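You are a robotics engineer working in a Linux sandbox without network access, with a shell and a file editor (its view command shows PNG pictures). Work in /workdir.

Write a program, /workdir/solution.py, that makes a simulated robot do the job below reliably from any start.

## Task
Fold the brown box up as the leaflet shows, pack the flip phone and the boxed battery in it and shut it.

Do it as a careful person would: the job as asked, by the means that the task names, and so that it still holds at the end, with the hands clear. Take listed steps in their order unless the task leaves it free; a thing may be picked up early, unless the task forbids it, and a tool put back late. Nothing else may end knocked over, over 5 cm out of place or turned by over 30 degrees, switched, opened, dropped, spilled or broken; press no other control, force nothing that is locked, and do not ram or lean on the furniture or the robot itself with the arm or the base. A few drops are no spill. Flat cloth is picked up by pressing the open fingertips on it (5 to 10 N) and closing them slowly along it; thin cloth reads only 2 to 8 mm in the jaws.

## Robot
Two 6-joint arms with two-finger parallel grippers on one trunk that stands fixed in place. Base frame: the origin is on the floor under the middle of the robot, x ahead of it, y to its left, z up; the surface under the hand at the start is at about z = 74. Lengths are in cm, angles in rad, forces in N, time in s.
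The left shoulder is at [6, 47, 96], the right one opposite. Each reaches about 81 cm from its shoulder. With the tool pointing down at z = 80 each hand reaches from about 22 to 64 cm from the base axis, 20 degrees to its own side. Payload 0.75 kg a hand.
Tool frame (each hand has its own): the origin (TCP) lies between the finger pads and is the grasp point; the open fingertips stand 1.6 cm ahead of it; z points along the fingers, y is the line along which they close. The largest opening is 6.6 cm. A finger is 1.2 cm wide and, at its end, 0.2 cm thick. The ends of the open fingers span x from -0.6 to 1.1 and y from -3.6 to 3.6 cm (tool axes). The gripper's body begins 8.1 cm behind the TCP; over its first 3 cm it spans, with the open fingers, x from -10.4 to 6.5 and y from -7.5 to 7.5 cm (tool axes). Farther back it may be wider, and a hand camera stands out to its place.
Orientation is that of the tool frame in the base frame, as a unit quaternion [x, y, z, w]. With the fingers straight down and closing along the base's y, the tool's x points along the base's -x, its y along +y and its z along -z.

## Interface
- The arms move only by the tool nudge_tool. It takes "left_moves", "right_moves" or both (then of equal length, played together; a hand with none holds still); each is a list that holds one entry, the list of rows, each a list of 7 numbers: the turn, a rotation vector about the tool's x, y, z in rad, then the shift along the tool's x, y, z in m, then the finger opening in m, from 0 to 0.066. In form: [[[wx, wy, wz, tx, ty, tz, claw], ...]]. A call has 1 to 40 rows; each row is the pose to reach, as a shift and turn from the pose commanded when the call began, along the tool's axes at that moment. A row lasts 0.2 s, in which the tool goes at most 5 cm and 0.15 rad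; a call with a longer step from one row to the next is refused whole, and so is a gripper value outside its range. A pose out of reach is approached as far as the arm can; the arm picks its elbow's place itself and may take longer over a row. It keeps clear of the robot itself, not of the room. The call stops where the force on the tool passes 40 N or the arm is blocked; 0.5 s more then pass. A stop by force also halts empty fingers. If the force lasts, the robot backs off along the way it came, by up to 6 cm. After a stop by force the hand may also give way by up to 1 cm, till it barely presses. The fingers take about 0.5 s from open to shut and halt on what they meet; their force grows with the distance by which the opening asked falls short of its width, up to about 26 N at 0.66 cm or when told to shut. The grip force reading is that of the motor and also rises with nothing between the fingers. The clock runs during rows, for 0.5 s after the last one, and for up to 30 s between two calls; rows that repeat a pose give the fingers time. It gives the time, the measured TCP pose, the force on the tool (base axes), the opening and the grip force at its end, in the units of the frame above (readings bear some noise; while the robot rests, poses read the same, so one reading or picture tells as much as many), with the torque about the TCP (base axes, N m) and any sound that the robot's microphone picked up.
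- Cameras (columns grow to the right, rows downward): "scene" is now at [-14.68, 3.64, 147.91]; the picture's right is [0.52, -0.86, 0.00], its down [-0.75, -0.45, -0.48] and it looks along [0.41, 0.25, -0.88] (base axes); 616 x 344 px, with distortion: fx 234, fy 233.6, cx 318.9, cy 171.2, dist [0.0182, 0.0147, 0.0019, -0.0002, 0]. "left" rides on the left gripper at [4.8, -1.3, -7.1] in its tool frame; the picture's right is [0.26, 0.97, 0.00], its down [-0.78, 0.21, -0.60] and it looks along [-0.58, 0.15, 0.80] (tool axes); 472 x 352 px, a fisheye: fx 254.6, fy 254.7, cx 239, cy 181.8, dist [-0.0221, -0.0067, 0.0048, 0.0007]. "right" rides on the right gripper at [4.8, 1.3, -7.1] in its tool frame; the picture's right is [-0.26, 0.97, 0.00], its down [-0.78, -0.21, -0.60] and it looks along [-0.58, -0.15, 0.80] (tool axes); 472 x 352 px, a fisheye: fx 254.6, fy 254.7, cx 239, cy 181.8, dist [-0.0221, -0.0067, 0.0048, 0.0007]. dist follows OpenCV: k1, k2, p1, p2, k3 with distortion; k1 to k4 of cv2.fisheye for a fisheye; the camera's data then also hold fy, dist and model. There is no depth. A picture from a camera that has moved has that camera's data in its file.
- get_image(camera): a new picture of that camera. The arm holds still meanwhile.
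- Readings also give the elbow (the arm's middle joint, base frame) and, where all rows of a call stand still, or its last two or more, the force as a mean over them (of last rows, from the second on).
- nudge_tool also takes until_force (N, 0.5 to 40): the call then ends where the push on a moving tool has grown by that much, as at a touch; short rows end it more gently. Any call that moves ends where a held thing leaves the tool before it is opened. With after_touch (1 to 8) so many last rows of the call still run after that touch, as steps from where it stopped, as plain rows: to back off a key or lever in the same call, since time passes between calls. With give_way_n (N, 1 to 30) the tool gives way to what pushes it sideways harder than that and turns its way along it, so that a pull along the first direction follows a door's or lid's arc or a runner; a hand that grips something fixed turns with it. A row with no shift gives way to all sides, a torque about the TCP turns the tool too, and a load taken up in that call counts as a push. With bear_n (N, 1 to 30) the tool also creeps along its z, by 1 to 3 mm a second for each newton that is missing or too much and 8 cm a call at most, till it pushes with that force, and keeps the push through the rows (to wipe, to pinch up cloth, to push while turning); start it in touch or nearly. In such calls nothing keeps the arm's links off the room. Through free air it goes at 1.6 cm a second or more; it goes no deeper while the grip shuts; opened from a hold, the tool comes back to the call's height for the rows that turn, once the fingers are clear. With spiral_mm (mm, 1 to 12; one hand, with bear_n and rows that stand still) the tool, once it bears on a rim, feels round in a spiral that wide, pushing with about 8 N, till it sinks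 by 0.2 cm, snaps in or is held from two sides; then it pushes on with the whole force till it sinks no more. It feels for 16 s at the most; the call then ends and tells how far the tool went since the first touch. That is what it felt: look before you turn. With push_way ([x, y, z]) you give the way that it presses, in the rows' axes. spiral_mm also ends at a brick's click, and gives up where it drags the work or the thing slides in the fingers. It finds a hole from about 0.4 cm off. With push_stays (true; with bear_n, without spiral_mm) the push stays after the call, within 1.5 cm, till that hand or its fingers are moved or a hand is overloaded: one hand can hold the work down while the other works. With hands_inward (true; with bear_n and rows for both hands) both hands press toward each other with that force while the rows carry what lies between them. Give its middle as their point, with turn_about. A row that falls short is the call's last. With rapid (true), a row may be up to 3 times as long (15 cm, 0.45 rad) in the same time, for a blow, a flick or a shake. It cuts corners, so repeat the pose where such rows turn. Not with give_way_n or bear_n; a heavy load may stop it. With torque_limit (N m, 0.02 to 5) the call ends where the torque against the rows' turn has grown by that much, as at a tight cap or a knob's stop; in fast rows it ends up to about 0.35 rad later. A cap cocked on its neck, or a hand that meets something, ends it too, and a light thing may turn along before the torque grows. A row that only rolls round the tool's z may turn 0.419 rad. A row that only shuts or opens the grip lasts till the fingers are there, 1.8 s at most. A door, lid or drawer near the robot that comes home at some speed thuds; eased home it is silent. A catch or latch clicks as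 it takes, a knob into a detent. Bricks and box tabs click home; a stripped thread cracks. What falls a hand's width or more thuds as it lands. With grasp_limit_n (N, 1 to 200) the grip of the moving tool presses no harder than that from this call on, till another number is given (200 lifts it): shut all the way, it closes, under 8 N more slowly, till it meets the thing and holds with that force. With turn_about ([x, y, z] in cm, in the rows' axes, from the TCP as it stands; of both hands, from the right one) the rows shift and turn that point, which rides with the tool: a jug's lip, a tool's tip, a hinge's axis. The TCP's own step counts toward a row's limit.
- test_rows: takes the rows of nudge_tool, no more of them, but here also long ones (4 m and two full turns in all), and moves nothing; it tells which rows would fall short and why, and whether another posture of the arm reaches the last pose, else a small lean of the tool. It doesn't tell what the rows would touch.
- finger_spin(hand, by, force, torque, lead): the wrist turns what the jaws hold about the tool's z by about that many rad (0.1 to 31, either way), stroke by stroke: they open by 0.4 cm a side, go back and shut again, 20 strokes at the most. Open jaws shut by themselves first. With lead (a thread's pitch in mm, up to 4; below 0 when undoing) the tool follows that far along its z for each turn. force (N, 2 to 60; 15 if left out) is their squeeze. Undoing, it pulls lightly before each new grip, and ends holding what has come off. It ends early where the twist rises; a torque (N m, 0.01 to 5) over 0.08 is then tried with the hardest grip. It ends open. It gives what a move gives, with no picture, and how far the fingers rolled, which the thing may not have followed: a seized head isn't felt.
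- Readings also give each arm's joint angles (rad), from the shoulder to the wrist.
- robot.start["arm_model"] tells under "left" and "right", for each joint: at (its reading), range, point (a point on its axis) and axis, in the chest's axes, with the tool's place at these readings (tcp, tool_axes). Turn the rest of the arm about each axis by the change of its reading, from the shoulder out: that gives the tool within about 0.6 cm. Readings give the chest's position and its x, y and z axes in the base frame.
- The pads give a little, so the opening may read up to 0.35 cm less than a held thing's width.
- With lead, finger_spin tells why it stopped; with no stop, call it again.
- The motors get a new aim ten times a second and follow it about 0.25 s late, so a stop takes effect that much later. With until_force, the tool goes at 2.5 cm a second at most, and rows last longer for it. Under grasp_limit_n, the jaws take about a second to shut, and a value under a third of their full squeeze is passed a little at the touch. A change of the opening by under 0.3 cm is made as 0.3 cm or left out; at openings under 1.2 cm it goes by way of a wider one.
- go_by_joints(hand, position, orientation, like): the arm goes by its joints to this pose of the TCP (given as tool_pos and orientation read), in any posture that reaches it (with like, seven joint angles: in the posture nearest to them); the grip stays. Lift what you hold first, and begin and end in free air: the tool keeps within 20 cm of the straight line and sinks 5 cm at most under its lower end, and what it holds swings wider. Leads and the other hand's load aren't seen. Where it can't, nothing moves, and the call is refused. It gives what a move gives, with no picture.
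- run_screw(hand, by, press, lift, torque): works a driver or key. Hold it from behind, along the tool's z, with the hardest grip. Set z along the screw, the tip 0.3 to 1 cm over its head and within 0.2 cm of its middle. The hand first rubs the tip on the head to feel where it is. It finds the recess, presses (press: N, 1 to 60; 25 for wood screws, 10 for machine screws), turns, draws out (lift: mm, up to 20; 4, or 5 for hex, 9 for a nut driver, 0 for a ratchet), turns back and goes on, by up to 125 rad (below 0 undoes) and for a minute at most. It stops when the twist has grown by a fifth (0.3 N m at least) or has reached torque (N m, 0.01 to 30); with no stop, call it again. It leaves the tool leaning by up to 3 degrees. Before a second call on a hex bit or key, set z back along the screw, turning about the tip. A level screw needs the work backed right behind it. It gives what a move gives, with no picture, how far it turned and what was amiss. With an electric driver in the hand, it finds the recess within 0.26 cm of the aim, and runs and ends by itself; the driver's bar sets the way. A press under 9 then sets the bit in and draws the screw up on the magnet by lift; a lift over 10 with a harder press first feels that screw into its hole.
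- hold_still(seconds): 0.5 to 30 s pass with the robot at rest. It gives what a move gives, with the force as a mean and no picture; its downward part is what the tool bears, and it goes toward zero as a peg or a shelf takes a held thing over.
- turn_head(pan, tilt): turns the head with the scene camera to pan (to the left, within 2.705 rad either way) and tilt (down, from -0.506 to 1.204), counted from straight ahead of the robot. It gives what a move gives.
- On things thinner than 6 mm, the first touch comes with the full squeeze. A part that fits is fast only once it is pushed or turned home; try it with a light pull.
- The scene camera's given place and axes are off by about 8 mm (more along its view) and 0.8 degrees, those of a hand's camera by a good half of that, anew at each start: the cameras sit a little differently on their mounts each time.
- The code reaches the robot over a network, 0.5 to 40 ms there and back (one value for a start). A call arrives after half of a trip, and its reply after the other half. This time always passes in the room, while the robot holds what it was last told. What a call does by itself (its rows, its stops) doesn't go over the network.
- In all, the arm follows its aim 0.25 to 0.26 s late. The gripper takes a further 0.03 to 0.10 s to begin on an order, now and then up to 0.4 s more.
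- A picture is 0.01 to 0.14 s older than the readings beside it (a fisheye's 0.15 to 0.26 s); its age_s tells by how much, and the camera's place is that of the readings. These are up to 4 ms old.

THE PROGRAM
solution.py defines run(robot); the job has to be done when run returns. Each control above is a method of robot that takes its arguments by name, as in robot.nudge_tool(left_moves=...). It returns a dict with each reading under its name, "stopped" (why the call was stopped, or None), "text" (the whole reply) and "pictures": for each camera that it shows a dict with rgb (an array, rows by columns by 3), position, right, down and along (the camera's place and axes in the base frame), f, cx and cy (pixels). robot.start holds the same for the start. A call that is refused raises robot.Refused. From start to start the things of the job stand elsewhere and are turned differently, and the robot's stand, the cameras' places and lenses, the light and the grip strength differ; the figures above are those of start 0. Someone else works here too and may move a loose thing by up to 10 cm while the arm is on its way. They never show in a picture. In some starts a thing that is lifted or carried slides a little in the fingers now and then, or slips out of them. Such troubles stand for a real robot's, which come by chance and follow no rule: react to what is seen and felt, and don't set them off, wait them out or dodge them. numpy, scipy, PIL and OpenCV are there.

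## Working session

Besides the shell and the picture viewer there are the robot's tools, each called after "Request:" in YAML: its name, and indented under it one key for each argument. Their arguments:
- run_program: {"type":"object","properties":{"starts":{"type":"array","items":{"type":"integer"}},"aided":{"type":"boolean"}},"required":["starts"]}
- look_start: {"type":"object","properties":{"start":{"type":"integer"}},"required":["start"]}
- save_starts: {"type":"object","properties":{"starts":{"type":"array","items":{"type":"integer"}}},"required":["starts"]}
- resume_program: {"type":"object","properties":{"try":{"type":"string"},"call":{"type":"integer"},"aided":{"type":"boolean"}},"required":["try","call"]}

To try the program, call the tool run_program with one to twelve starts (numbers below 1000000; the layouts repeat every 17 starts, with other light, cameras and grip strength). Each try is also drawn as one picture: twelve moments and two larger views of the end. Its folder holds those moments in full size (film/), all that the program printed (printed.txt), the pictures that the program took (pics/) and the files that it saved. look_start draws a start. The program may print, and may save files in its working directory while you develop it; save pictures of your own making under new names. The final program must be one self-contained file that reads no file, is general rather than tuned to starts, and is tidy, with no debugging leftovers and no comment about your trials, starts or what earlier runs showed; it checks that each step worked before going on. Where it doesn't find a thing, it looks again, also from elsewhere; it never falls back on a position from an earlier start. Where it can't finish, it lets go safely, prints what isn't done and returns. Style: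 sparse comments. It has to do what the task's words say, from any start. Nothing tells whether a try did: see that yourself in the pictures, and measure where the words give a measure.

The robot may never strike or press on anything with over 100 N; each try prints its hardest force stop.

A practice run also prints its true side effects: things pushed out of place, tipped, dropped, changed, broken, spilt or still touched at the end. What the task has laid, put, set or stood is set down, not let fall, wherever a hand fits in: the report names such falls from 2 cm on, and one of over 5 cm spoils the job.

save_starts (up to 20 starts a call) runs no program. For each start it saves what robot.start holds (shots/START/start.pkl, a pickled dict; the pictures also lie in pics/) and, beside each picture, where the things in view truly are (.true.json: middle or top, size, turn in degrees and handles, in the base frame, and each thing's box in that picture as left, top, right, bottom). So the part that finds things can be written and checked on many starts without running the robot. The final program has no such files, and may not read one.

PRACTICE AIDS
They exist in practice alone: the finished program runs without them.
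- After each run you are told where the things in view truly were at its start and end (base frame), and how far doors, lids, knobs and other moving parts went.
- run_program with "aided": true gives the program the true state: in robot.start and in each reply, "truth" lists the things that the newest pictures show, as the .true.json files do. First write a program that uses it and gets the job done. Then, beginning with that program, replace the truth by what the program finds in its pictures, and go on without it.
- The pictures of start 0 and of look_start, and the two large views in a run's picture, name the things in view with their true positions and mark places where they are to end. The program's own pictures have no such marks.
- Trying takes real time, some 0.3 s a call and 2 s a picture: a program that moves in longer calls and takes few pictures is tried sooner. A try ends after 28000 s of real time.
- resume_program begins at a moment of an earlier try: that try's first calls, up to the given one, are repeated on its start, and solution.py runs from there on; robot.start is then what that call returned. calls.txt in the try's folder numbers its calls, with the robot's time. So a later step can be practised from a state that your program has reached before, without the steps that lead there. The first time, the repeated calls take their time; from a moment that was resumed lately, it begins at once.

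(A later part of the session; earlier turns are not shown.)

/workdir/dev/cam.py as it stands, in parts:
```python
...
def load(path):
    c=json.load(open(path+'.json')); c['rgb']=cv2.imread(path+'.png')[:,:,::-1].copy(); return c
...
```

```bash
cd /workdir; cat runs/008_start2/out.txt
```

```text
#1 r [35.58  5.16 83.56] err [0.45 0.06 0.79] [ 0.5 -0.2 -0.5] F [1.3 1.1 3. ] g 0.0 
#2 l [32.21 23.38 87.26] err [ 0.41  0.08 -0.06] [ 0.2 -0.2  0. ] F [ 6.1 -2.9 -1.9] g 6.6 
[ 0.48  0.03  2.38  1.01  0.55 -0.14] [ 1.03  0.73  1.28  0.13  0.71 -0.27]
#3 r [35.58  5.16 77.06] err [0.35 0.22 0.76] [ 0.5 -0.1 -0.1] F [ 0.6 -0.7  2.9] g 0.0 
#4 r [35.68  4.68 74.06] err [0.26 0.87 2.06] [ 1.7 -0.9  0.2] F [-2.9 -4.9 14. ] g 0.0 
#6 l [32.68 21.92 78.26] err [0.41 0.18 0.36] [-0.  -0.8  0.2] F [-0.1  1.8  3.5] g 6.6 
#7 l [32.68 21.92 78.26] err [ 0.01 -0.01 -0.06] [ 0.5 -0.1  0.1] F [-2.7  2.2  3.5] g 6.6 
tip [ 0.02 14.21  0.95]
#8 l [32.68 21.92 76.96] err [0.03 0.01 0.52] [-0.3 -0.2  0.1] F [-10.3  12.8  29.9] g 6.56 
tip [ 0.03 14.19  0.21]
   ! stops so far: 1, the hardest at 46 N | stopped in row 4 (left hand): the force on the tool passed its limit at 46 N (the readings are from after the stop); the commanded pose is now the measured one
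#9 l [33.15 19.71 77.16] err [-0.29  2.12  0.37] [-0.4 -0.2  0.8] F [ 0.2 -1.5  1.9] g 6.6 stopped in row 4 (left hand): the force on the tool passed its limit at 46 N (the readings are from after the stop); the commanded pose is now the measured one
tip [ 0.14 14.06  0.26]
   T  BOX [35.1, 9.9, 74.1] -78.0 t0
   ! stops so far: 1, the hardest at 46 N
#11 l [33.55 17.81 81.06] err [-0.46  0.65 -0.85] [ 1.   1.3 -0.1] F [ 0.4  2.2 -5.6] g 6.6 
   T  BOX [35.1, 9.8, 74.1] -77.0 t0
tip [-0.37 10.81  2.99]
   ! stops so far: 1, the hardest at 46 N
#13 l [32.31 23.68 80.26] err [-0.03 -0.04 -0.36] [ 0.4  0.5 -0.2] F [ 5.4 -3.8 -4.3] g 6.6 
   T rest BOX [35.1, 9.8, 74.1] -77.0 t0
   ! stops so far: 1, the hardest at 46 N
#14 l [32.7  21.1  77.67] err [-0.17  0.41  0.07] [0.2 0.4 0.1] F [-2.5  2.2  3.8] g 6.6 
   ! stops so far: 1, the hardest at 46 N
#15 l [32.7  21.1  77.67] err [-0.05  0.06 -0.1 ] [ 0.1  0.3 -0. ] F [-4.6  4.7  2.1] g 6.6 
   ! stops so far: 1, the hardest at 46 N
#16 l [32.7  21.1  77.67] err [ 0.16 -0.05 -0.05] [-0.1 -0.2  0.3] F [-0.1  0.9  2.1] g 6.6 
   ! stops so far: 1, the hardest at 46 N
#17 l [32.7  21.1  77.67] err [ 0.07 -0.14 -0.05] [-0.2 -0.3  0.2] F [ 1.3  0.1 -0.7] g 6.6 
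tip [ 0.04 14.03  0.94]
   ! stops so far: 1, the hardest at 46 N
#18 l [32.7  21.1  76.37] err [ 0.09 -0.14  0.51] [-0.2 -0.3 -0. ] F [-3.9  7.4 15.8] g 6.6 
tip [ 0.06 14.04  0.2 ]
   ! stops so far: 2, the hardest at 46 N | stopped in row 5 (left hand): the force on the tool passed its limit at 40 N (the readings are from after the stop); the commanded pose is now the measured one
#19 l [33.21 18.91 76.57] err [-0.03  1.65  0.31] [0.2 0.5 1. ] F [ 3.4 -2.7 -0.7] g 6.6 stopped in row 5 (left hand): the force on the tool passed its limit at 40 N (the readings are from after the stop); the commanded pose is now the measured one
tip [ 0.27 13.57  0.23]
   T  BOX [35.1, 9.8, 74.1] -77.0 t0
   ! stops so far: 2, the hardest at 46 N
#21 l [33.65 17.01 80.47] err [-0.42  0.79 -0.8 ] [1.  0.9 0.2] F [-0.8  2.2 -5.2] g 6.6 
   T  BOX [35.2, 9.7, 74.1] -77.0 t0
tip [-0.27 10.92  3.06]
   ! stops so far: 2, the hardest at 46 N
#23 l [32.3  22.85 79.67] err [-0.22 -0.05 -0.32] [ 0.2  0.5 -0. ] F [ 4.3 -4.  -2. ] g 6.6 
   T rest BOX [35.2, 9.7, 74.1] -77.0 t0
   ! stops so far: 2, the hardest at 46 N
#24 l [32.8  21.   77.67] err [-0.22  0.31  0.13] [0.  0.1 0. ] F [-2.4  2.2  3. ] g 6.6 
   ! stops so far: 2, the hardest at 46 N
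#25 l [32.8  21.   77.67] err [-0.03  0.13 -0.15] [-0.   0.2  0.1] F [-4.3  5.1  2.7] g 6.6 
   ! stops so far: 2, the hardest at 46 N
#26 l [32.8  21.   77.67] err [-0.06  0.07 -0.14] [0.1 0.2 0.1] F [-4.   3.6  0. ] g 6.6 
   ! stops so far: 2, the hardest at 46 N
#27 l [32.8  21.   77.67] err [ 0.   -0.02 -0.11] [0.3 0.  0.1] F [-1.8  2.4 -0.8] g 6.6 
tip [-0.   14.19  0.9 ]
   ! stops so far: 2, the hardest at 46 N
#28 l [32.8  21.   76.37] err [ 0.14 -0.15  0.49] [-0.3 -0.4 -0.1] F [-5.8  8.1 15.7] g 6.6 
tip [ 0.12 14.01  0.17]
   ! stops so far: 3, the hardest at 46 N | stopped in row 6 (left hand): the force on the tool passed its limit at 40 N (the readings are from after the stop); the commanded pose is now the measured one
#29 l [33.53 17.83 76.57] err [0.01 1.95 0.31] [ 0.1 -0.1  0.8] F [ 3.2 -3.7 -1.9] g 6.56 stopped in row 6 (left hand): the force on the tool passed its limit at 40 N (the readings are from after the stop); the commanded pose is now the measured one
tip [ 0.41 12.84  0.21]
   T  BOX [35.5, 8.9, 74.1] -77.0 t0
   ! stops so far: 3, the hardest at 46 N
#31 l [33.97 15.93 80.47] err [-0.33  0.92 -0.75] [1.2 1.2 0.6] F [-0.1 -0.5 -3.5] g 6.6 
   T  BOX [35.5, 8.9, 74.1] -77.0 t0
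tip [-0.18 10.03  3.12]
   ! stops so far: 3, the hardest at 46 N
#33 l [32.4  22.75 79.67] err [-0.16  0.26 -0.3 ] [0.2 0.7 0.2] F [ 4.  -3.1 -5.1] g 6.6 
   T rest BOX [35.5, 8.9, 74.1] -77.0 t0
   ! stops so far: 3, the hardest at 46 N
#34 l [32.75 21.85 78.63] err [-0.22  0.29  0.25] [0.1 0.5 0.1] F [-2.1  0.   4. ] g 6.6 
   ! stops so far: 3, the hardest at 46 N
#35 l [32.75 21.85 78.63] err [-0.03  0.31 -0.05] [0.2 0.3 0.7] F [-2.9  2.8  5.3] g 6.6 
   ! stops so far: 3, the hardest at 46 N
#36 l [32.75 21.85 78.63] err [ 0.04  0.02 -0.13] [ 0.  -0.1  0.1] F [-3.3  2.3  3.1] g 6.6 
   ! stops so far: 3, the hardest at 46 N
#37 l [32.75 21.85 78.63] err [ 0.04  0.01 -0.13] [ 0.  -0.1  0. ] F [-3.   2.4  1.5] g 6.6 
tip [ 0.05 14.2   0.87]
   ! stops so far: 3, the hardest at 46 N
#38 l [32.75 21.85 77.33] err [0.05 0.02 0.55] [-0.6 -0.2 -0.1] F [-9.5 13.1 22. ] g 6.49 
tip [ 0.05 14.17  0.24]
   ! stops so far: 4, the hardest at 46 N | stopped in row 5 (left hand): the force on the tool passed its limit at 40 N (the readings are from after the stop); the commanded pose is now the measured one
#39 l [33.26 19.66 77.53] err [0.   0.78 0.39] [-0.7 -0.6 -0.4] F [ 2.2 -4.3 -1.2] g 6.56 stopped in row 5 (left hand): the force on the tool passed its limit at 40 N (the readings are from after the stop); the commanded pose is now the measured one
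tip [ 0.21 12.66  0.28]
   T  BOX [35.5, 7.8, 74.2] -75.0 t0
   ! stops so far: 4, the hardest at 46 N
#41 l [33.69 17.76 81.43] err [-0.23  1.51 -0.73] [0.9 1.2 1.6] F [-1.9  1.8 -5.8] g 6.6 
   T  BOX [35.5, 7.8, 74.2] -75.0 t0
tip [ 0.02 11.59  3.1 ]
   ! stops so far: 4, the hardest at 46 N
#43 l [32.34 23.6  80.63] err [ 0.1   0.83 -0.23] [0.4 1.1 1.6] F [ 4.2 -2.8 -5.5] g 6.6 
   T rest BOX [35.5, 7.8, 74.1] -75.0 t0
```

```bash
cd /workdir; ls dev runs; cat dev/base.py
```

```text
dev:
base.py
cal2.pkl
cam.py
e2.py
e3.py
e4.py
e5.py
e6.py
e7.py
fit1.py
fit2.py
fit3.py
flat.py
g1.py
g2.py
g3.py
g4.py
geo0.pkl
geo0.py
kin.py
mk.sh
off.py
sheet.py
x2.py

runs:
002_start0
003_start0
003_start6
004_start0
005_start0
006_start2
006_start6
007_start2
008_start2
import numpy as np, cv2, json, pickle
from scipy.spatial.transform import Rotation as Rot
np.set_printoptions(precision=2,suppress=True,linewidth=200)
UP=np.array([0,0,1.0]); d=np.radians; JN=[0,1,3,4,5,6]
def unit(v): v=np.array(v,float); return v/np.linalg.norm(v)
def frame(z,y):
    z=unit(z); y=np.array(y,float); y=unit(y-z*(y@z)); return np.column_stack([np.cross(y,z),y,z])
def rot(w):
    a=np.sqrt(w[0]*w[0]+w[1]*w[1]+w[2]*w[2])
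    if a<1e-12: return np.eye(3)
    K=np.array([[0,-w[2],w[1]],[w[2],0,-w[0]],[-w[1],w[0],0]])/a
    return np.eye(3)+np.sin(a)*K+(1-np.cos(a))*K@K
def logr(R): return cv2.Rodrigues(R)[0].ravel() if np.trace(R)<2.9 else np.array([R[2,1]-R[1,2],R[0,2]-R[2,0],R[1,0]-R[0,1]])/2*(1+(3-np.trace(R))/6)
def ortho(R): u,_,vt=np.linalg.svd(R); return u@vt
def hd(az): return np.array([np.cos(d(az)),np.sin(d(az)),0])
def tilt(h,el,roll=0):
    h=unit(h); return frame(h*np.cos(d(el))-UP*np.sin(d(el)),np.cross(UP,h))@rot(UP*d(roll))
class Chain:
    def __init__(s,start,side):
        m=start['arm_model'][side]; c=np.array(start['chest position'])
        s.at=np.array(m['at'])[JN]; s.rng=np.array(m['range'])[JN]; s.pt=np.array(m['point'])[JN]+c
        s.ax=np.array([unit(m['axis'][j]) for j in JN]); s.tcp=np.array(m['tcp'])+c; s.R=ortho(np.array(m['tool_axes']).T)
    def fk(s,q):
        R=np.eye(3); t=np.zeros(3); P=np.empty((6,3)); A=np.empty((6,3))
        for i in range(6):
            P[i]=R@s.pt[i]+t; A[i]=R@s.ax[i]; r=rot(A[i]*(q[i]-s.at[i])); R=r@R; t=r@(t-P[i])+P[i]
        return R@s.tcp+t,R@s.R,P,A
    def jac(s,q,at=None):
        p,R,P,A=s.fk(q); return np.vstack([np.cross(A,(p if at is None else at)-P).T,A.T])
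    def ik(s,p,R,q,n=60):
        for it in range(n):
            pp,RR,P,A=s.fk(q); e=np.r_[p-pp,20*logr(R@RR.T)]
            if np.linalg.norm(e)<2e-3: break
            J=np.vstack([np.cross(A,pp-P).T,20*A.T]); dq=np.linalg.solve(J.T@J+np.eye(6)*.3,J.T@e)
            q=np.clip(q+dq*min(1,0.3/np.abs(dq).max()),s.rng[:,0]+.03,s.rng[:,1]-.03)
        return q,np.linalg.norm(e)
    def solve(s,p,R,near):
        best=None
        for q4,q5,q6 in [near[3:],(0,1,0),(0,1,2),(0,1,-2),(1,.7,-2),(-1,.7,2)]:
            q,e=s.ik(p,R,np.r_[near[:3],q4,q5,q6])
            if e<.02:
                c=np.abs(q-near).sum()+3*(abs(q[3])>1.9)
                if best is None or c<best[0]: best=(c,q)
        return None if best is None else best[1]
LOG=[]; TRACE=[]; OUT=open('out.txt','w') if __name__!='offline' else None
def log(*a):
    if OUT: print(*a,file=OUT,flush=True)
class Unreachable(Exception): pass
class Hand:
    """Poses are true poses; bias is what the command lies beyond them, in joint space."""
    def __init__(s,rig,side):
        s.rig=rig; s.side=side; s.chain=Chain(rig.model,side); s.off=np.zeros(6); s.sync(); s.g=min(6.6,max(0,rig.last[side+'_gripper_width']))
    def read(s):
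        r=s.rig.last; return np.array(r[s.side+'_tool_pos']),Rot.from_quat(r[s.side+'_orientation']).as_matrix()
    def joints(s): return s.chain.ik(*s.read(),np.array(s.rig.last[s.side+'_joint angles'])[JN],3)[0]+s.off
    def meas(s): return s.chain.fk(s.joints())[:2]
    def at(s,tip): p,R=s.meas(); return p+R@tip
    def sync(s): s.cmd=s.read(); s.q=s.joints(); s.p,s.R=s.meas(); s.bias=np.zeros(6)
    def set_off(s,off): s.q=s.q-s.off+off; s.off=off; s.p,s.R=s.chain.fk(s.q)[:2]
    def force(s): return np.array(s.rig.last[s.side+'_contact_force'])
    def go(s,p=None,R=None,g=None,**kw): return s.rig.drive({s:[(p,R,g)]},**kw)
    def path(s,pts,**kw): return s.rig.drive({s:pts},**kw)
    def swing(s,q,g=None,**kw):
        n=int(np.abs(q-s.q).max()/.1)+1; s.bias*=0
        return s.path([(*s.chain.fk(s.q+(q-s.q)*i/n)[:2],g) for i in range(1,n+1)],v=4.0,w=.135,**kw)
    def settle(s,n=3,tol=.12):
        for i in range(n):
            p,R=s.meas()
            if np.linalg.norm(p-s.p)<tol: break
            s.bias=np.clip(s.bias+s.q-s.joints(),-.04,.04); s.go()
class Rig:
    def __init__(s,robot,model=None):
        s.robot=robot; s.last=robot.start; s.model=model or robot.start; s.L=Hand(s,'left'); s.Rt=Hand(s,'right'); s.n=0
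    def drive(s,paths,v=3.0,w=0.12,hold=0,**kw):
        seq={h:[] for h in paths}; cur={h:(h.p,h.R,h.g) for h in paths}
        for k in range(max(len(x) for x in paths.values())):
            n=1; tgt={}
            for h,pts in paths.items():
                t=pts[min(k,len(pts)-1)]; t=tuple(c if x is None else x for x,c in zip(t,cur[h])); t=(np.array(t[0],float),t[1],t[2]); tgt[h]=t
                n=max(n,int(np.ceil(np.linalg.norm(t[0]-cur[h][0])/v-1e-6)),int(np.ceil(np.linalg.norm(logr(cur[h][1].T@t[1]))/w-1e-6)))
            for h in paths:
                (p0,R0,g0),(p1,R1,g1)=cur[h],tgt[h]; dw=logr(R0.T@R1)
                seq[h]+=[(p0+(p1-p0)*i/n,R0@rot(dw*i/n),g1) for i in range(1,n+1)]; cur[h]=tgt[h]
        rows=[]; qs={h:h.q for h in seq}; prev={h:h.cmd for h in seq}
        for i in range(len(next(iter(seq.values())))):
            row={}; n=1
            for h in seq:
                p,R,g=seq[h][i]; qs[h],e=h.chain.ik(p,R,qs[h])
                if e>.15: raise Unreachable(f'{h.side} {p} {qs[h]} {e}')
                c=h.chain.fk(qs[h]-h.off+h.bias)[:2]; row[h]=(c,(p,R,g),qs[h])
                n=max(n,int(np.linalg.norm(c[0]-prev[h][0])/4.9)+1,int(np.linalg.norm(logr(prev[h][1].T@c[1]))/.147)+1)
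            for k in range(1,n+1):
                rows.append({h:((prev[h][0]+(r[0][0]-prev[h][0])*k/n,prev[h][1]@rot(logr(prev[h][1].T@r[0][1])*k/n)),r[1],r[2]) for h,r in row.items()})
            prev={h:row[h][0] for h in seq}
        rows+=[rows[-1]]*hold
        for a in range(0,len(rows),40):
            part=rows[a:a+40]
            args={h.side+'_moves':[[[*map(float,logr(h.cmd[1].T@r[h][0][1])),*map(float,h.cmd[1].T@(r[h][0][0]-h.cmd[0])/100),float(r[h][1][2])/100] for r in part]] for h in seq}
            s.last=s.robot.nudge_tool(**args,**kw); s.n+=1
            for h in seq: h.cmd,(h.p,h.R,h.g),h.q=part[-1][h]
            extra=[l for l in s.last['text'].split('\n') if not l.startswith(('t:','left_','right_','chest','head pan','left joints','right joints'))]
            if extra: log('   !',' | '.join(extra)[:250])
            if s.last['stopped'] or 'out of reach' in s.last['text']:
                for h in seq: h.sync()
                break
        for h in seq:
            m,Rm=h.meas(); t=cur[h]
            TRACE.append(dict(side=h.side,p=h.p,R=h.R,q=h.q,bias=h.bias.copy(),off=h.off,read={k:v for k,v in s.last.items() if k not in('pictures','text','truth')}))
            log(f'#{s.n}',h.side[0],t[0],'err',m-t[0],np.degrees(logr(Rm@t[1].T)).round(1),'F',h.force(),'g',s.last[h.side+'_gripper_width'],s.last['stopped'] or '')
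        return s.last
    def pic(s,cam,tag=''):
        r=s.robot.get_image(camera=cam); s.n+=1
        c=r['pictures'][cam]
        LOG.append(dict(cam=cam,tag=tag,pic=c,read={k:v for k,v in s.last.items() if k not in('pictures','text')},truth=r.get('truth')))
        if 'truth' in r: s.last=dict(s.last,truth=r['truth'])
        return c
    def head(s,pan,tilt): s.last=s.robot.turn_head(pan=pan,tilt=tilt); s.n+=1
    def wait(s,t): s.last=s.robot.hold_still(seconds=t); s.n+=1
    def dump(s): pickle.dump(LOG,open('log.pkl','wb')); pickle.dump(TRACE,open('trace.pkl','wb'))
    def truth(s,tag=''):
        T=s.last.get('truth') or []
        o=[]
        for t in T:
            if t['name']=='brown box': o.insert(0,f"BOX {t['centre']} {t['yaw']} t{t['tilt']}")
            elif 'now' in t and abs(t['now'])>0.5: o.append(f"{t['name'][10:]}={t['now']:.0f}")
        log('   T',tag,'; '.join(o))
def true_box(T):
    t=[x for x in T if x['name']=='brown box'][0]; a=np.radians(t['yaw']+90)
    return np.array([*t['centre'][:2],74.0]),rot(UP*a)
def ang(rig,name):
    for t in rig.last['truth']:
        if t['name']=='brown box '+name: return t['now']
```

```bash
cd /workdir; cat dev/x2.py dev/e7.py dev/mk.sh dev/sheet.py dev/off.py dev/cam.py
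```

```text
def setup(robot):
    rig=Rig(robot)
    rig.L.set_off(d(np.array(OFFL))); rig.Rt.set_off(d(np.array(OFFR)))
    return rig,rig.L,rig.Rt
SHUT=np.array([.25,0,1.6])
def finger(R,g=6.6):
    return np.array([.25,(-1 if R[2,1]>0 else 1)*(g/2+.1),1.6])
OFFL= [0.09, 0.01, -0.48, -0.01, 0.6, -4.5]
OFFR= [1.39, -0.07, 0.64, -2.46, -2.69, 0.49]
def run(robot):
    rig,L,Rr=setup(robot)
    o,B=true_box(robot.start['truth']); U,V=B[:,0],B[:,1]
    W=lambda u,v,z:o+B@[u,v,z]
    try:
        Rh=tilt(hd(70),65); Rl=tilt(-V,55,-90); tl=finger(Rl)
        Rr.swing(Rr.chain.solve(W(0,-4,8)-Rh@SHUT,Rh,Rr.q),0); L.swing(L.chain.solve(W(0,16,10)-Rl@tl,Rl,L.q)); log(L.q,Rr.q)
        Rr.go(W(0,-4,1.5)-Rh@SHUT); Rr.go(W(0,-4.5,-1.5)-Rh@SHUT,v=.5)
        rig.pic('left')
        for el,push,sp in [(55,1.5,1.0),(70,1.5,1.0),(70,2.5,1.5),(40,1.5,1.5)]:
            o,B=true_box(rig.last['truth']); Rl=tilt(-V,el,-90); P=lambda v,z:(W(0,v,z)-Rl@tl,Rl,6.6)
            L.bias*=0; L.path([P(14.2,5),P(14.2,1.0)]); L.settle(); log('tip',B.T@(L.at(tl)-o))
            L.path([P(14.2,-.3)],v=.4); log('tip',B.T@(L.at(tl)-o))
            L.path([P(13.45-push,-.1)],v=.5); log('tip',B.T@(L.at(tl)-o)); rig.pic('left',f'{el} {push}'); rig.truth()
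            L.path([P(13.45-push,1.5),P(12.8-push,3),P(11.5-push,3.8)],v=sp); rig.truth(); log('tip',B.T@(L.at(tl)-o))
            rig.pic('left'); L.path([P(16,3)]); rig.truth('rest')
            if ang(rig,'left side')>2: break
    finally: rig.dump()
#!/bin/bash
cd /workdir; cat "$@" > solution.py; python3 -m py_compile solution.py && rm -rf __pycache__
import sys,pickle,cv2,numpy as np
# sheet.py run scale cols idx...
run=sys.argv[1]; sc=float(sys.argv[2]); cols=int(sys.argv[3])
L=pickle.load(open(f'/workdir/runs/{run}/log.pkl','rb'))
idx=[int(i) for i in sys.argv[4:]] or range(len(L))
ims=[]
for i in idx:
    im=L[i]['pic']['rgb'][:,:,::-1].copy()
    if L[i]['cam']=='scene':
        if 'crop' in L[i]: pass
        im=im[:, 72:544]; im=np.vstack([im,np.zeros((8,472,3),np.uint8)])
    else: im=cv2.rotate(im,cv2.ROTATE_180)
    im=cv2.resize(im,None,fx=sc,fy=sc,interpolation=cv2.INTER_CUBIC if sc>=1 else cv2.INTER_AREA)
    cv2.putText(im,f"{i} {L[i]['cam'][0]} {L[i]['tag']}",(5,18),0,0.55,(0,255,255),2); ims.append(im)
while len(ims)%cols: ims.append(ims[0]*0)
cv2.imwrite('/tmp/a.png',np.vstack([np.hstack(ims[r:r+cols]) for r in range(0,len(ims),cols)]))
import sys; sys.path.insert(0,'/workdir/dev')
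g={'__name__':'offline'}; exec(open('/workdir/dev/base.py').read(),g); globals().update({k:v for k,v in g.items() if not k.startswith('__')})
def start(n): return pickle.load(open(f'/workdir/shots/{n}/start.pkl','rb'))
import numpy as np, cv2, json
from scipy.spatial.transform import Rotation as Rot
def load(path):
    c=json.load(open(path+'.json')); c['rgb']=cv2.imread(path+'.png')[:,:,::-1].copy(); return c
def camR(c):
    R=np.column_stack([c['right'],c['down'],c['along']]); u,_,vt=np.linalg.svd(R); return u@vt
def proj_cam(c,X):
    d=np.array(c['dist'])
    if c['model']=='fisheye':
        r=np.hypot(X[...,0],X[...,1])+1e-12; th=np.arctan2(r,X[...,2]); t2=th*th
        s=th*(1+t2*(d[0]+t2*(d[1]+t2*(d[2]+t2*d[3]))))/r
        x,y=X[...,0]*s,X[...,1]*s
    else:
        a,b=X[...,0]/X[...,2],X[...,1]/X[...,2]; r2=a*a+b*b; k=1+r2*(d[0]+r2*(d[1]+r2*d[4]))
        x=a*k+2*d[2]*a*b+d[3]*(r2+2*a*a); y=b*k+d[2]*(r2+2*b*b)+2*d[3]*a*b
    return np.stack([c['f']*x+c['cx'],c['fy']*y+c['cy']],-1)
def proj(c,P,R=None,p=None):
    R=camR(c) if R is None else R; p=np.array(c['position']) if p is None else p
    return proj_cam(c,(np.asarray(P,float)-p)@R)
def rays(c,uv):
    uv=np.asarray(uv,float).reshape(-1,1,2); K=np.array([[c['f'],0,c['cx']],[0,c['fy'],c['cy']],[0,0,1]])
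    if c['model']=='fisheye': n=cv2.fisheye.undistortPoints(uv,K,np.array(c['dist'],float))
    else: n=cv2.undistortPoints(uv,K,np.array(c['dist'],float))
    n=n.reshape(-1,2); v=np.column_stack([n,np.ones(len(n))]); return v/np.linalg.norm(v,axis=1)[:,None]
def boxframe(cx,cy,yaw):
    a=np.radians(yaw+90); return np.array([cx,cy,74.0]),np.array([[np.cos(a),-np.sin(a),0],[np.sin(a),np.cos(a),0],[0,0,1]])
def rectify(c,o,B,z=0.3,res=25,ur=(-17,27),vr=(-16,16),R=None,p=None):
    u=np.arange(ur[1],ur[0],-1/res); v=np.arange(vr[1],vr[0],-1/res)
    V,U=np.meshgrid(v,u); P=o+np.stack([U,V,np.full_like(U,z)],-1)@B.T
    m=proj(c,P,R,p).astype(np.float32)
    return cv2.remap(c['rgb'],m[...,0],m[...,1],cv2.INTER_CUBIC)
```

View /workdir/start0/pics/000_scene.png

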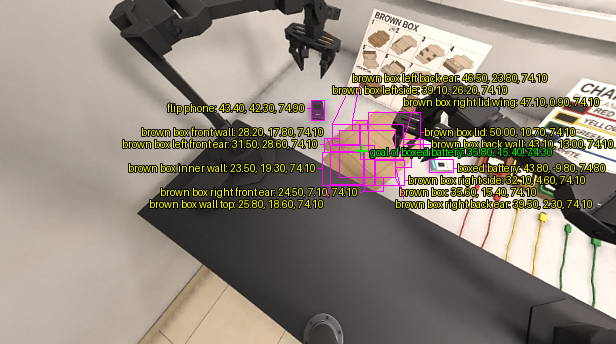

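```bash
cd /workdir; ls shots/2 shots/2/pics; python3 -c "
import json,glob
for f in glob.glob('shots/2/pics/*scene*.true.json'):
    T=json.load(open(f))
    for t in (T if isinstance(T,list) else T.get('things',T)): print(json.dumps(t)[:420])
"; ls runs/007_start2 runs/007_start2/pics | head -60; cat runs/008_start2/out.txt | grep -v '^   !' | head -40
```

```text
shots/2:
pics
start.pkl

shots/2/pics:
000_left.json
000_left.png
000_left.true.json
000_right.json
000_right.png
000_right.true.json
000_scene.json
000_scene.png
000_scene.true.json
{"name": "brown box", "centre": [34.9, 9.5, 74.1], "size": [18.3, 11.3, 0.3], "yaw": -78.0, "tilt": 0, "foot_top_z": [74.0, 74.3], "box": [338, 140, 406, 183]}
{"name": "flip phone", "centre": [29.2, 36.7, 74.9], "size": [10.2, 5.1, 1.8], "yaw": -63.0, "tilt": 0, "foot_top_z": [74.0, 75.8], "box": [267, 131, 301, 148]}
{"name": "brown box inside", "top": [35.1, 9.5, 74.3], "size": [15.6, 7.6], "yaw": -78.0}
{"name": "boxed battery", "centre": [47.9, -9.3, 74.8], "size": [4.2, 7.0, 1.6], "yaw": 177.0, "tilt": 0, "foot_top_z": [74.0, 75.6], "box": [433, 140, 461, 162]}
{"name": "brown box right side", "centre": [37.3, -1.6, 74.1], "moves": "turns", "axis": [-0.98, -0.21, 0.0], "pivot": [36.8, 0.5, 74.1], "now": 0.0, "shut_open": [90.0, 0.0], "box": [401, 153, 420, 187]}
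{"name": "brown box right front ear", "centre": [29.5, -3.3, 74.1], "handles": [[27.3, -3.3, 74.1]], "moves": "turns", "axis": [-0.21, 0.98, 0.0], "pivot": [32.1, -2.8, 74.1], "now": -0.0, "shut_open": [90.0, 0.0], "box": [400, 182, 416, 203]}
{"name": "brown box right back ear", "centre": [44.9, 0.1, 74.1], "handles": [[46.6, 0.9, 74.1]], "moves": "turns", "axis": [0.21, -0.98, 0.0], "pivot": [42.5, -0.5, 74.1], "now": 0.0, "shut_open": [90.0, 0.0], "box": [406, 140, 420, 155]}
{"name": "brown box front wall", "centre": [27.2, 7.8, 74.1], "moves": "turns", "axis": [-0.21, 0.98, 0.0], "pivot": [29.4, 8.3, 74.1], "now": -0.0, "shut_open": [90.0, 0.0], "box": [335, 170, 401, 197]}
{"name": "brown box wall top", "centre": [24.8, 7.3, 74.1], "moves": "turns", "axis": [-0.21, 0.98, 0.0], "pivot": [25.2, 7.3, 74.1], "now": -0.0, "shut_open": [90.0, 0.0], "box": [336, 182, 399, 199]}
{"name": "brown box left lid wing", "centre": [47.7, 22.8, 74.1], "handles": [[48.4, 24.1, 74.1]], "moves": "turns", "axis": [0.98, 0.21, 0.0], "pivot": [47.8, 21.2, 74.1], "now": 0.0, "shut_open": [90.0, 0.0], "box": [343, 108, 356, 128]}
{"name": "brown box inner wall", "centre": [22.4, 6.7, 74.1], "handles": [[21.1, 6.5, 74.1]], "moves": "turns", "axis": [-0.21, 0.98, 0.0], "pivot": [24.5, 7.2, 74.1], "now": -0.0, "shut_open": [90.0, 0.0], "box": [336, 184, 398, 212]}
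{"name": "brown box left back ear", "centre": [40.1, 22.2, 74.1], "handles": [[42.0, 21.7, 74.1]], "moves": "turns", "axis": [0.21, -0.98, 0.0], "pivot": [37.7, 21.7, 74.1], "now": 0.0, "shut_open": [90.0, 0.0], "box": [334, 126, 349, 140]}
{"name": "brown box back wall", "centre": [42.5, 11.1, 74.1], "moves": "turns", "axis": [0.21, -0.98, 0.0], "pivot": [40.4, 10.7, 74.1], "now": -0.0, "shut_open": [90.0, 0.0], "box": [347, 129, 407, 152]}
{"name": "brown box right lid wing", "centre": [52.1, 2.7, 74.1], "handles": [[53.3, 1.8, 74.1]], "moves": "turns", "axis": [-0.98, -0.21, 0.0], "pivot": [51.5, 4.2, 74.1], "now": 0.0, "shut_open": [90.0, 0.0], "box": [406, 117, 419, 139]}
{"name": "brown box left side", "centre": [32.5, 20.5, 74.1], "moves": "turns", "axis": [0.98, 0.21, 0.0], "pivot": [32.9, 18.4, 74.1], "now": 0.0, "shut_open": [90.0, 0.0], "box": [325, 138, 346, 169]}
{"name": "brown box lid", "centre": [49.7, 12.7, 74.1], "moves": "turns", "axis": [0.21, -0.98, 0.0], "pivot": [44.6, 11.6, 74.1], "now": -0.0, "shut_open": [90.0, 0.0], "box": [350, 106, 409, 141]}
runs/007_start2:
calls.txt
film
film.png
log.pkl
out.txt
pics
printed.txt
solution.py
trace.pkl

runs/007_start2/pics:
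000_left.json
000_left.png
000_right.json
000_right.png
000_scene.json
000_scene.png
006_right.json
006_right.png
008_right.json
008_right.png
011_right.json
011_right.png
013_right.json
013_right.png
016_right.json
016_right.png
019_right.json
019_right.png
021_right.json
021_right.png
025_left.json
025_left.png
027_left.json
027_left.png
029_left.json
029_left.png
032_left.json
032_left.png
034_left.json
034_left.png
036_left.json
036_left.png
042_right.json
042_right.png
044_right.json
044_right.png
046_right.json
046_right.png
049_right.json
049_right.png
051_right.json
051_right.png
053_right.json
053_right.png
057_scene.json
057_scene.png
#1 r [35.58  5.16 83.56] err [0.45 0.06 0.79] [ 0.5 -0.2 -0.5] F [1.3 1.1 3. ] g 0.0 
#2 l [32.21 23.38 87.26] err [ 0.41  0.08 -0.06] [ 0.2 -0.2  0. ] F [ 6.1 -2.9 -1.9] g 6.6 
[ 0.48  0.03  2.38  1.01  0.55 -0.14] [ 1.03  0.73  1.28  0.13  0.71 -0.27]
#3 r [35.58  5.16 77.06] err [0.35 0.22 0.76] [ 0.5 -0.1 -0.1] F [ 0.6 -0.7  2.9] g 0.0 
#4 r [35.68  4.68 74.06] err [0.26 0.87 2.06] [ 1.7 -0.9  0.2] F [-2.9 -4.9 14. ] g 0.0 
#6 l [32.68 21.92 78.26] err [0.41 0.18 0.36] [-0.  -0.8  0.2] F [-0.1  1.8  3.5] g 6.6 
#7 l [32.68 21.92 78.26] err [ 0.01 -0.01 -0.06] [ 0.5 -0.1  0.1] F [-2.7  2.2  3.5] g 6.6 
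tip [ 0.02 14.21  0.95]
#8 l [32.68 21.92 76.96] err [0.03 0.01 0.52] [-0.3 -0.2  0.1] F [-10.3  12.8  29.9] g 6.56 
tip [ 0.03 14.19  0.21]
#9 l [33.15 19.71 77.16] err [-0.29  2.12  0.37] [-0.4 -0.2  0.8] F [ 0.2 -1.5  1.9] g 6.6 stopped in row 4 (left hand): the force on the tool passed its limit at 46 N (the readings are from after the stop); the commanded pose is now the measured one
tip [ 0.14 14.06  0.26]
   T  BOX [35.1, 9.9, 74.1] -78.0 t0
#11 l [33.55 17.81 81.06] err [-0.46  0.65 -0.85] [ 1.   1.3 -0.1] F [ 0.4  2.2 -5.6] g 6.6 
   T  BOX [35.1, 9.8, 74.1] -77.0 t0
tip [-0.37 10.81  2.99]
#13 l [32.31 23.68 80.26] err [-0.03 -0.04 -0.36] [ 0.4  0.5 -0.2] F [ 5.4 -3.8 -4.3] g 6.6 
   T rest BOX [35.1, 9.8, 74.1] -77.0 t0
#14 l [32.7  21.1  77.67] err [-0.17  0.41  0.07] [0.2 0.4 0.1] F [-2.5  2.2  3.8] g 6.6 
#15 l [32.7  21.1  77.67] err [-0.05  0.06 -0.1 ] [ 0.1  0.3 -0. ] F [-4.6  4.7  2.1] g 6.6 
#16 l [32.7  21.1  77.67] err [ 0.16 -0.05 -0.05] [-0.1 -0.2  0.3] F [-0.1  0.9  2.1] g 6.6 
#17 l [32.7  21.1  77.67] err [ 0.07 -0.14 -0.05] [-0.2 -0.3  0.2] F [ 1.3  0.1 -0.7] g 6.6 
tip [ 0.04 14.03  0.94]
#18 l [32.7  21.1  76.37] err [ 0.09 -0.14  0.51] [-0.2 -0.3 -0. ] F [-3.9  7.4 15.8] g 6.6 
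tip [ 0.06 14.04  0.2 ]
#19 l [33.21 18.91 76.57] err [-0.03  1.65  0.31] [0.2 0.5 1. ] F [ 3.4 -2.7 -0.7] g 6.6 stopped in row 5 (left hand): the force on the tool passed its limit at 40 N (the readings are from after the stop); the commanded pose is now the measured one
tip [ 0.27 13.57  0.23]
   T  BOX [35.1, 9.8, 74.1] -77.0 t0
#21 l [33.65 17.01 80.47] err [-0.42  0.79 -0.8 ] [1.  0.9 0.2] F [-0.8  2.2 -5.2] g 6.6 
   T  BOX [35.2, 9.7, 74.1] -77.0 t0
tip [-0.27 10.92  3.06]
#23 l [32.3  22.85 79.67] err [-0.22 -0.05 -0.32] [ 0.2  0.5 -0. ] F [ 4.3 -4.  -2. ] g 6.6 
   T rest BOX [35.2, 9.7, 74.1] -77.0 t0
#24 l [32.8  21.   77.67] err [-0.22  0.31  0.13] [0.  0.1 0. ] F [-2.4  2.2  3. ] g 6.6 
#25 l [32.8  21.   77.67] err [-0.03  0.13 -0.15] [-0.   0.2  0.1] F [-4.3  5.1  2.7] g 6.6 
#26 l [32.8  21.   77.67] err [-0.06  0.07 -0.14] [0.1 0.2 0.1] F [-4.   3.6  0. ] g 6.6 
#27 l [32.8  21.   77.67] err [ 0.   -0.02 -0.11] [0.3 0.  0.1] F [-1.8  2.4 -0.8] g 6.6 
tip [-0.   14.19  0.9 ]
#28 l [32.8  21.   76.37] err [ 0.14 -0.15  0.49] [-0.3 -0.4 -0.1] F [-5.8  8.1 15.7] g 6.6 
tip [ 0.12 14.01  0.17]
```

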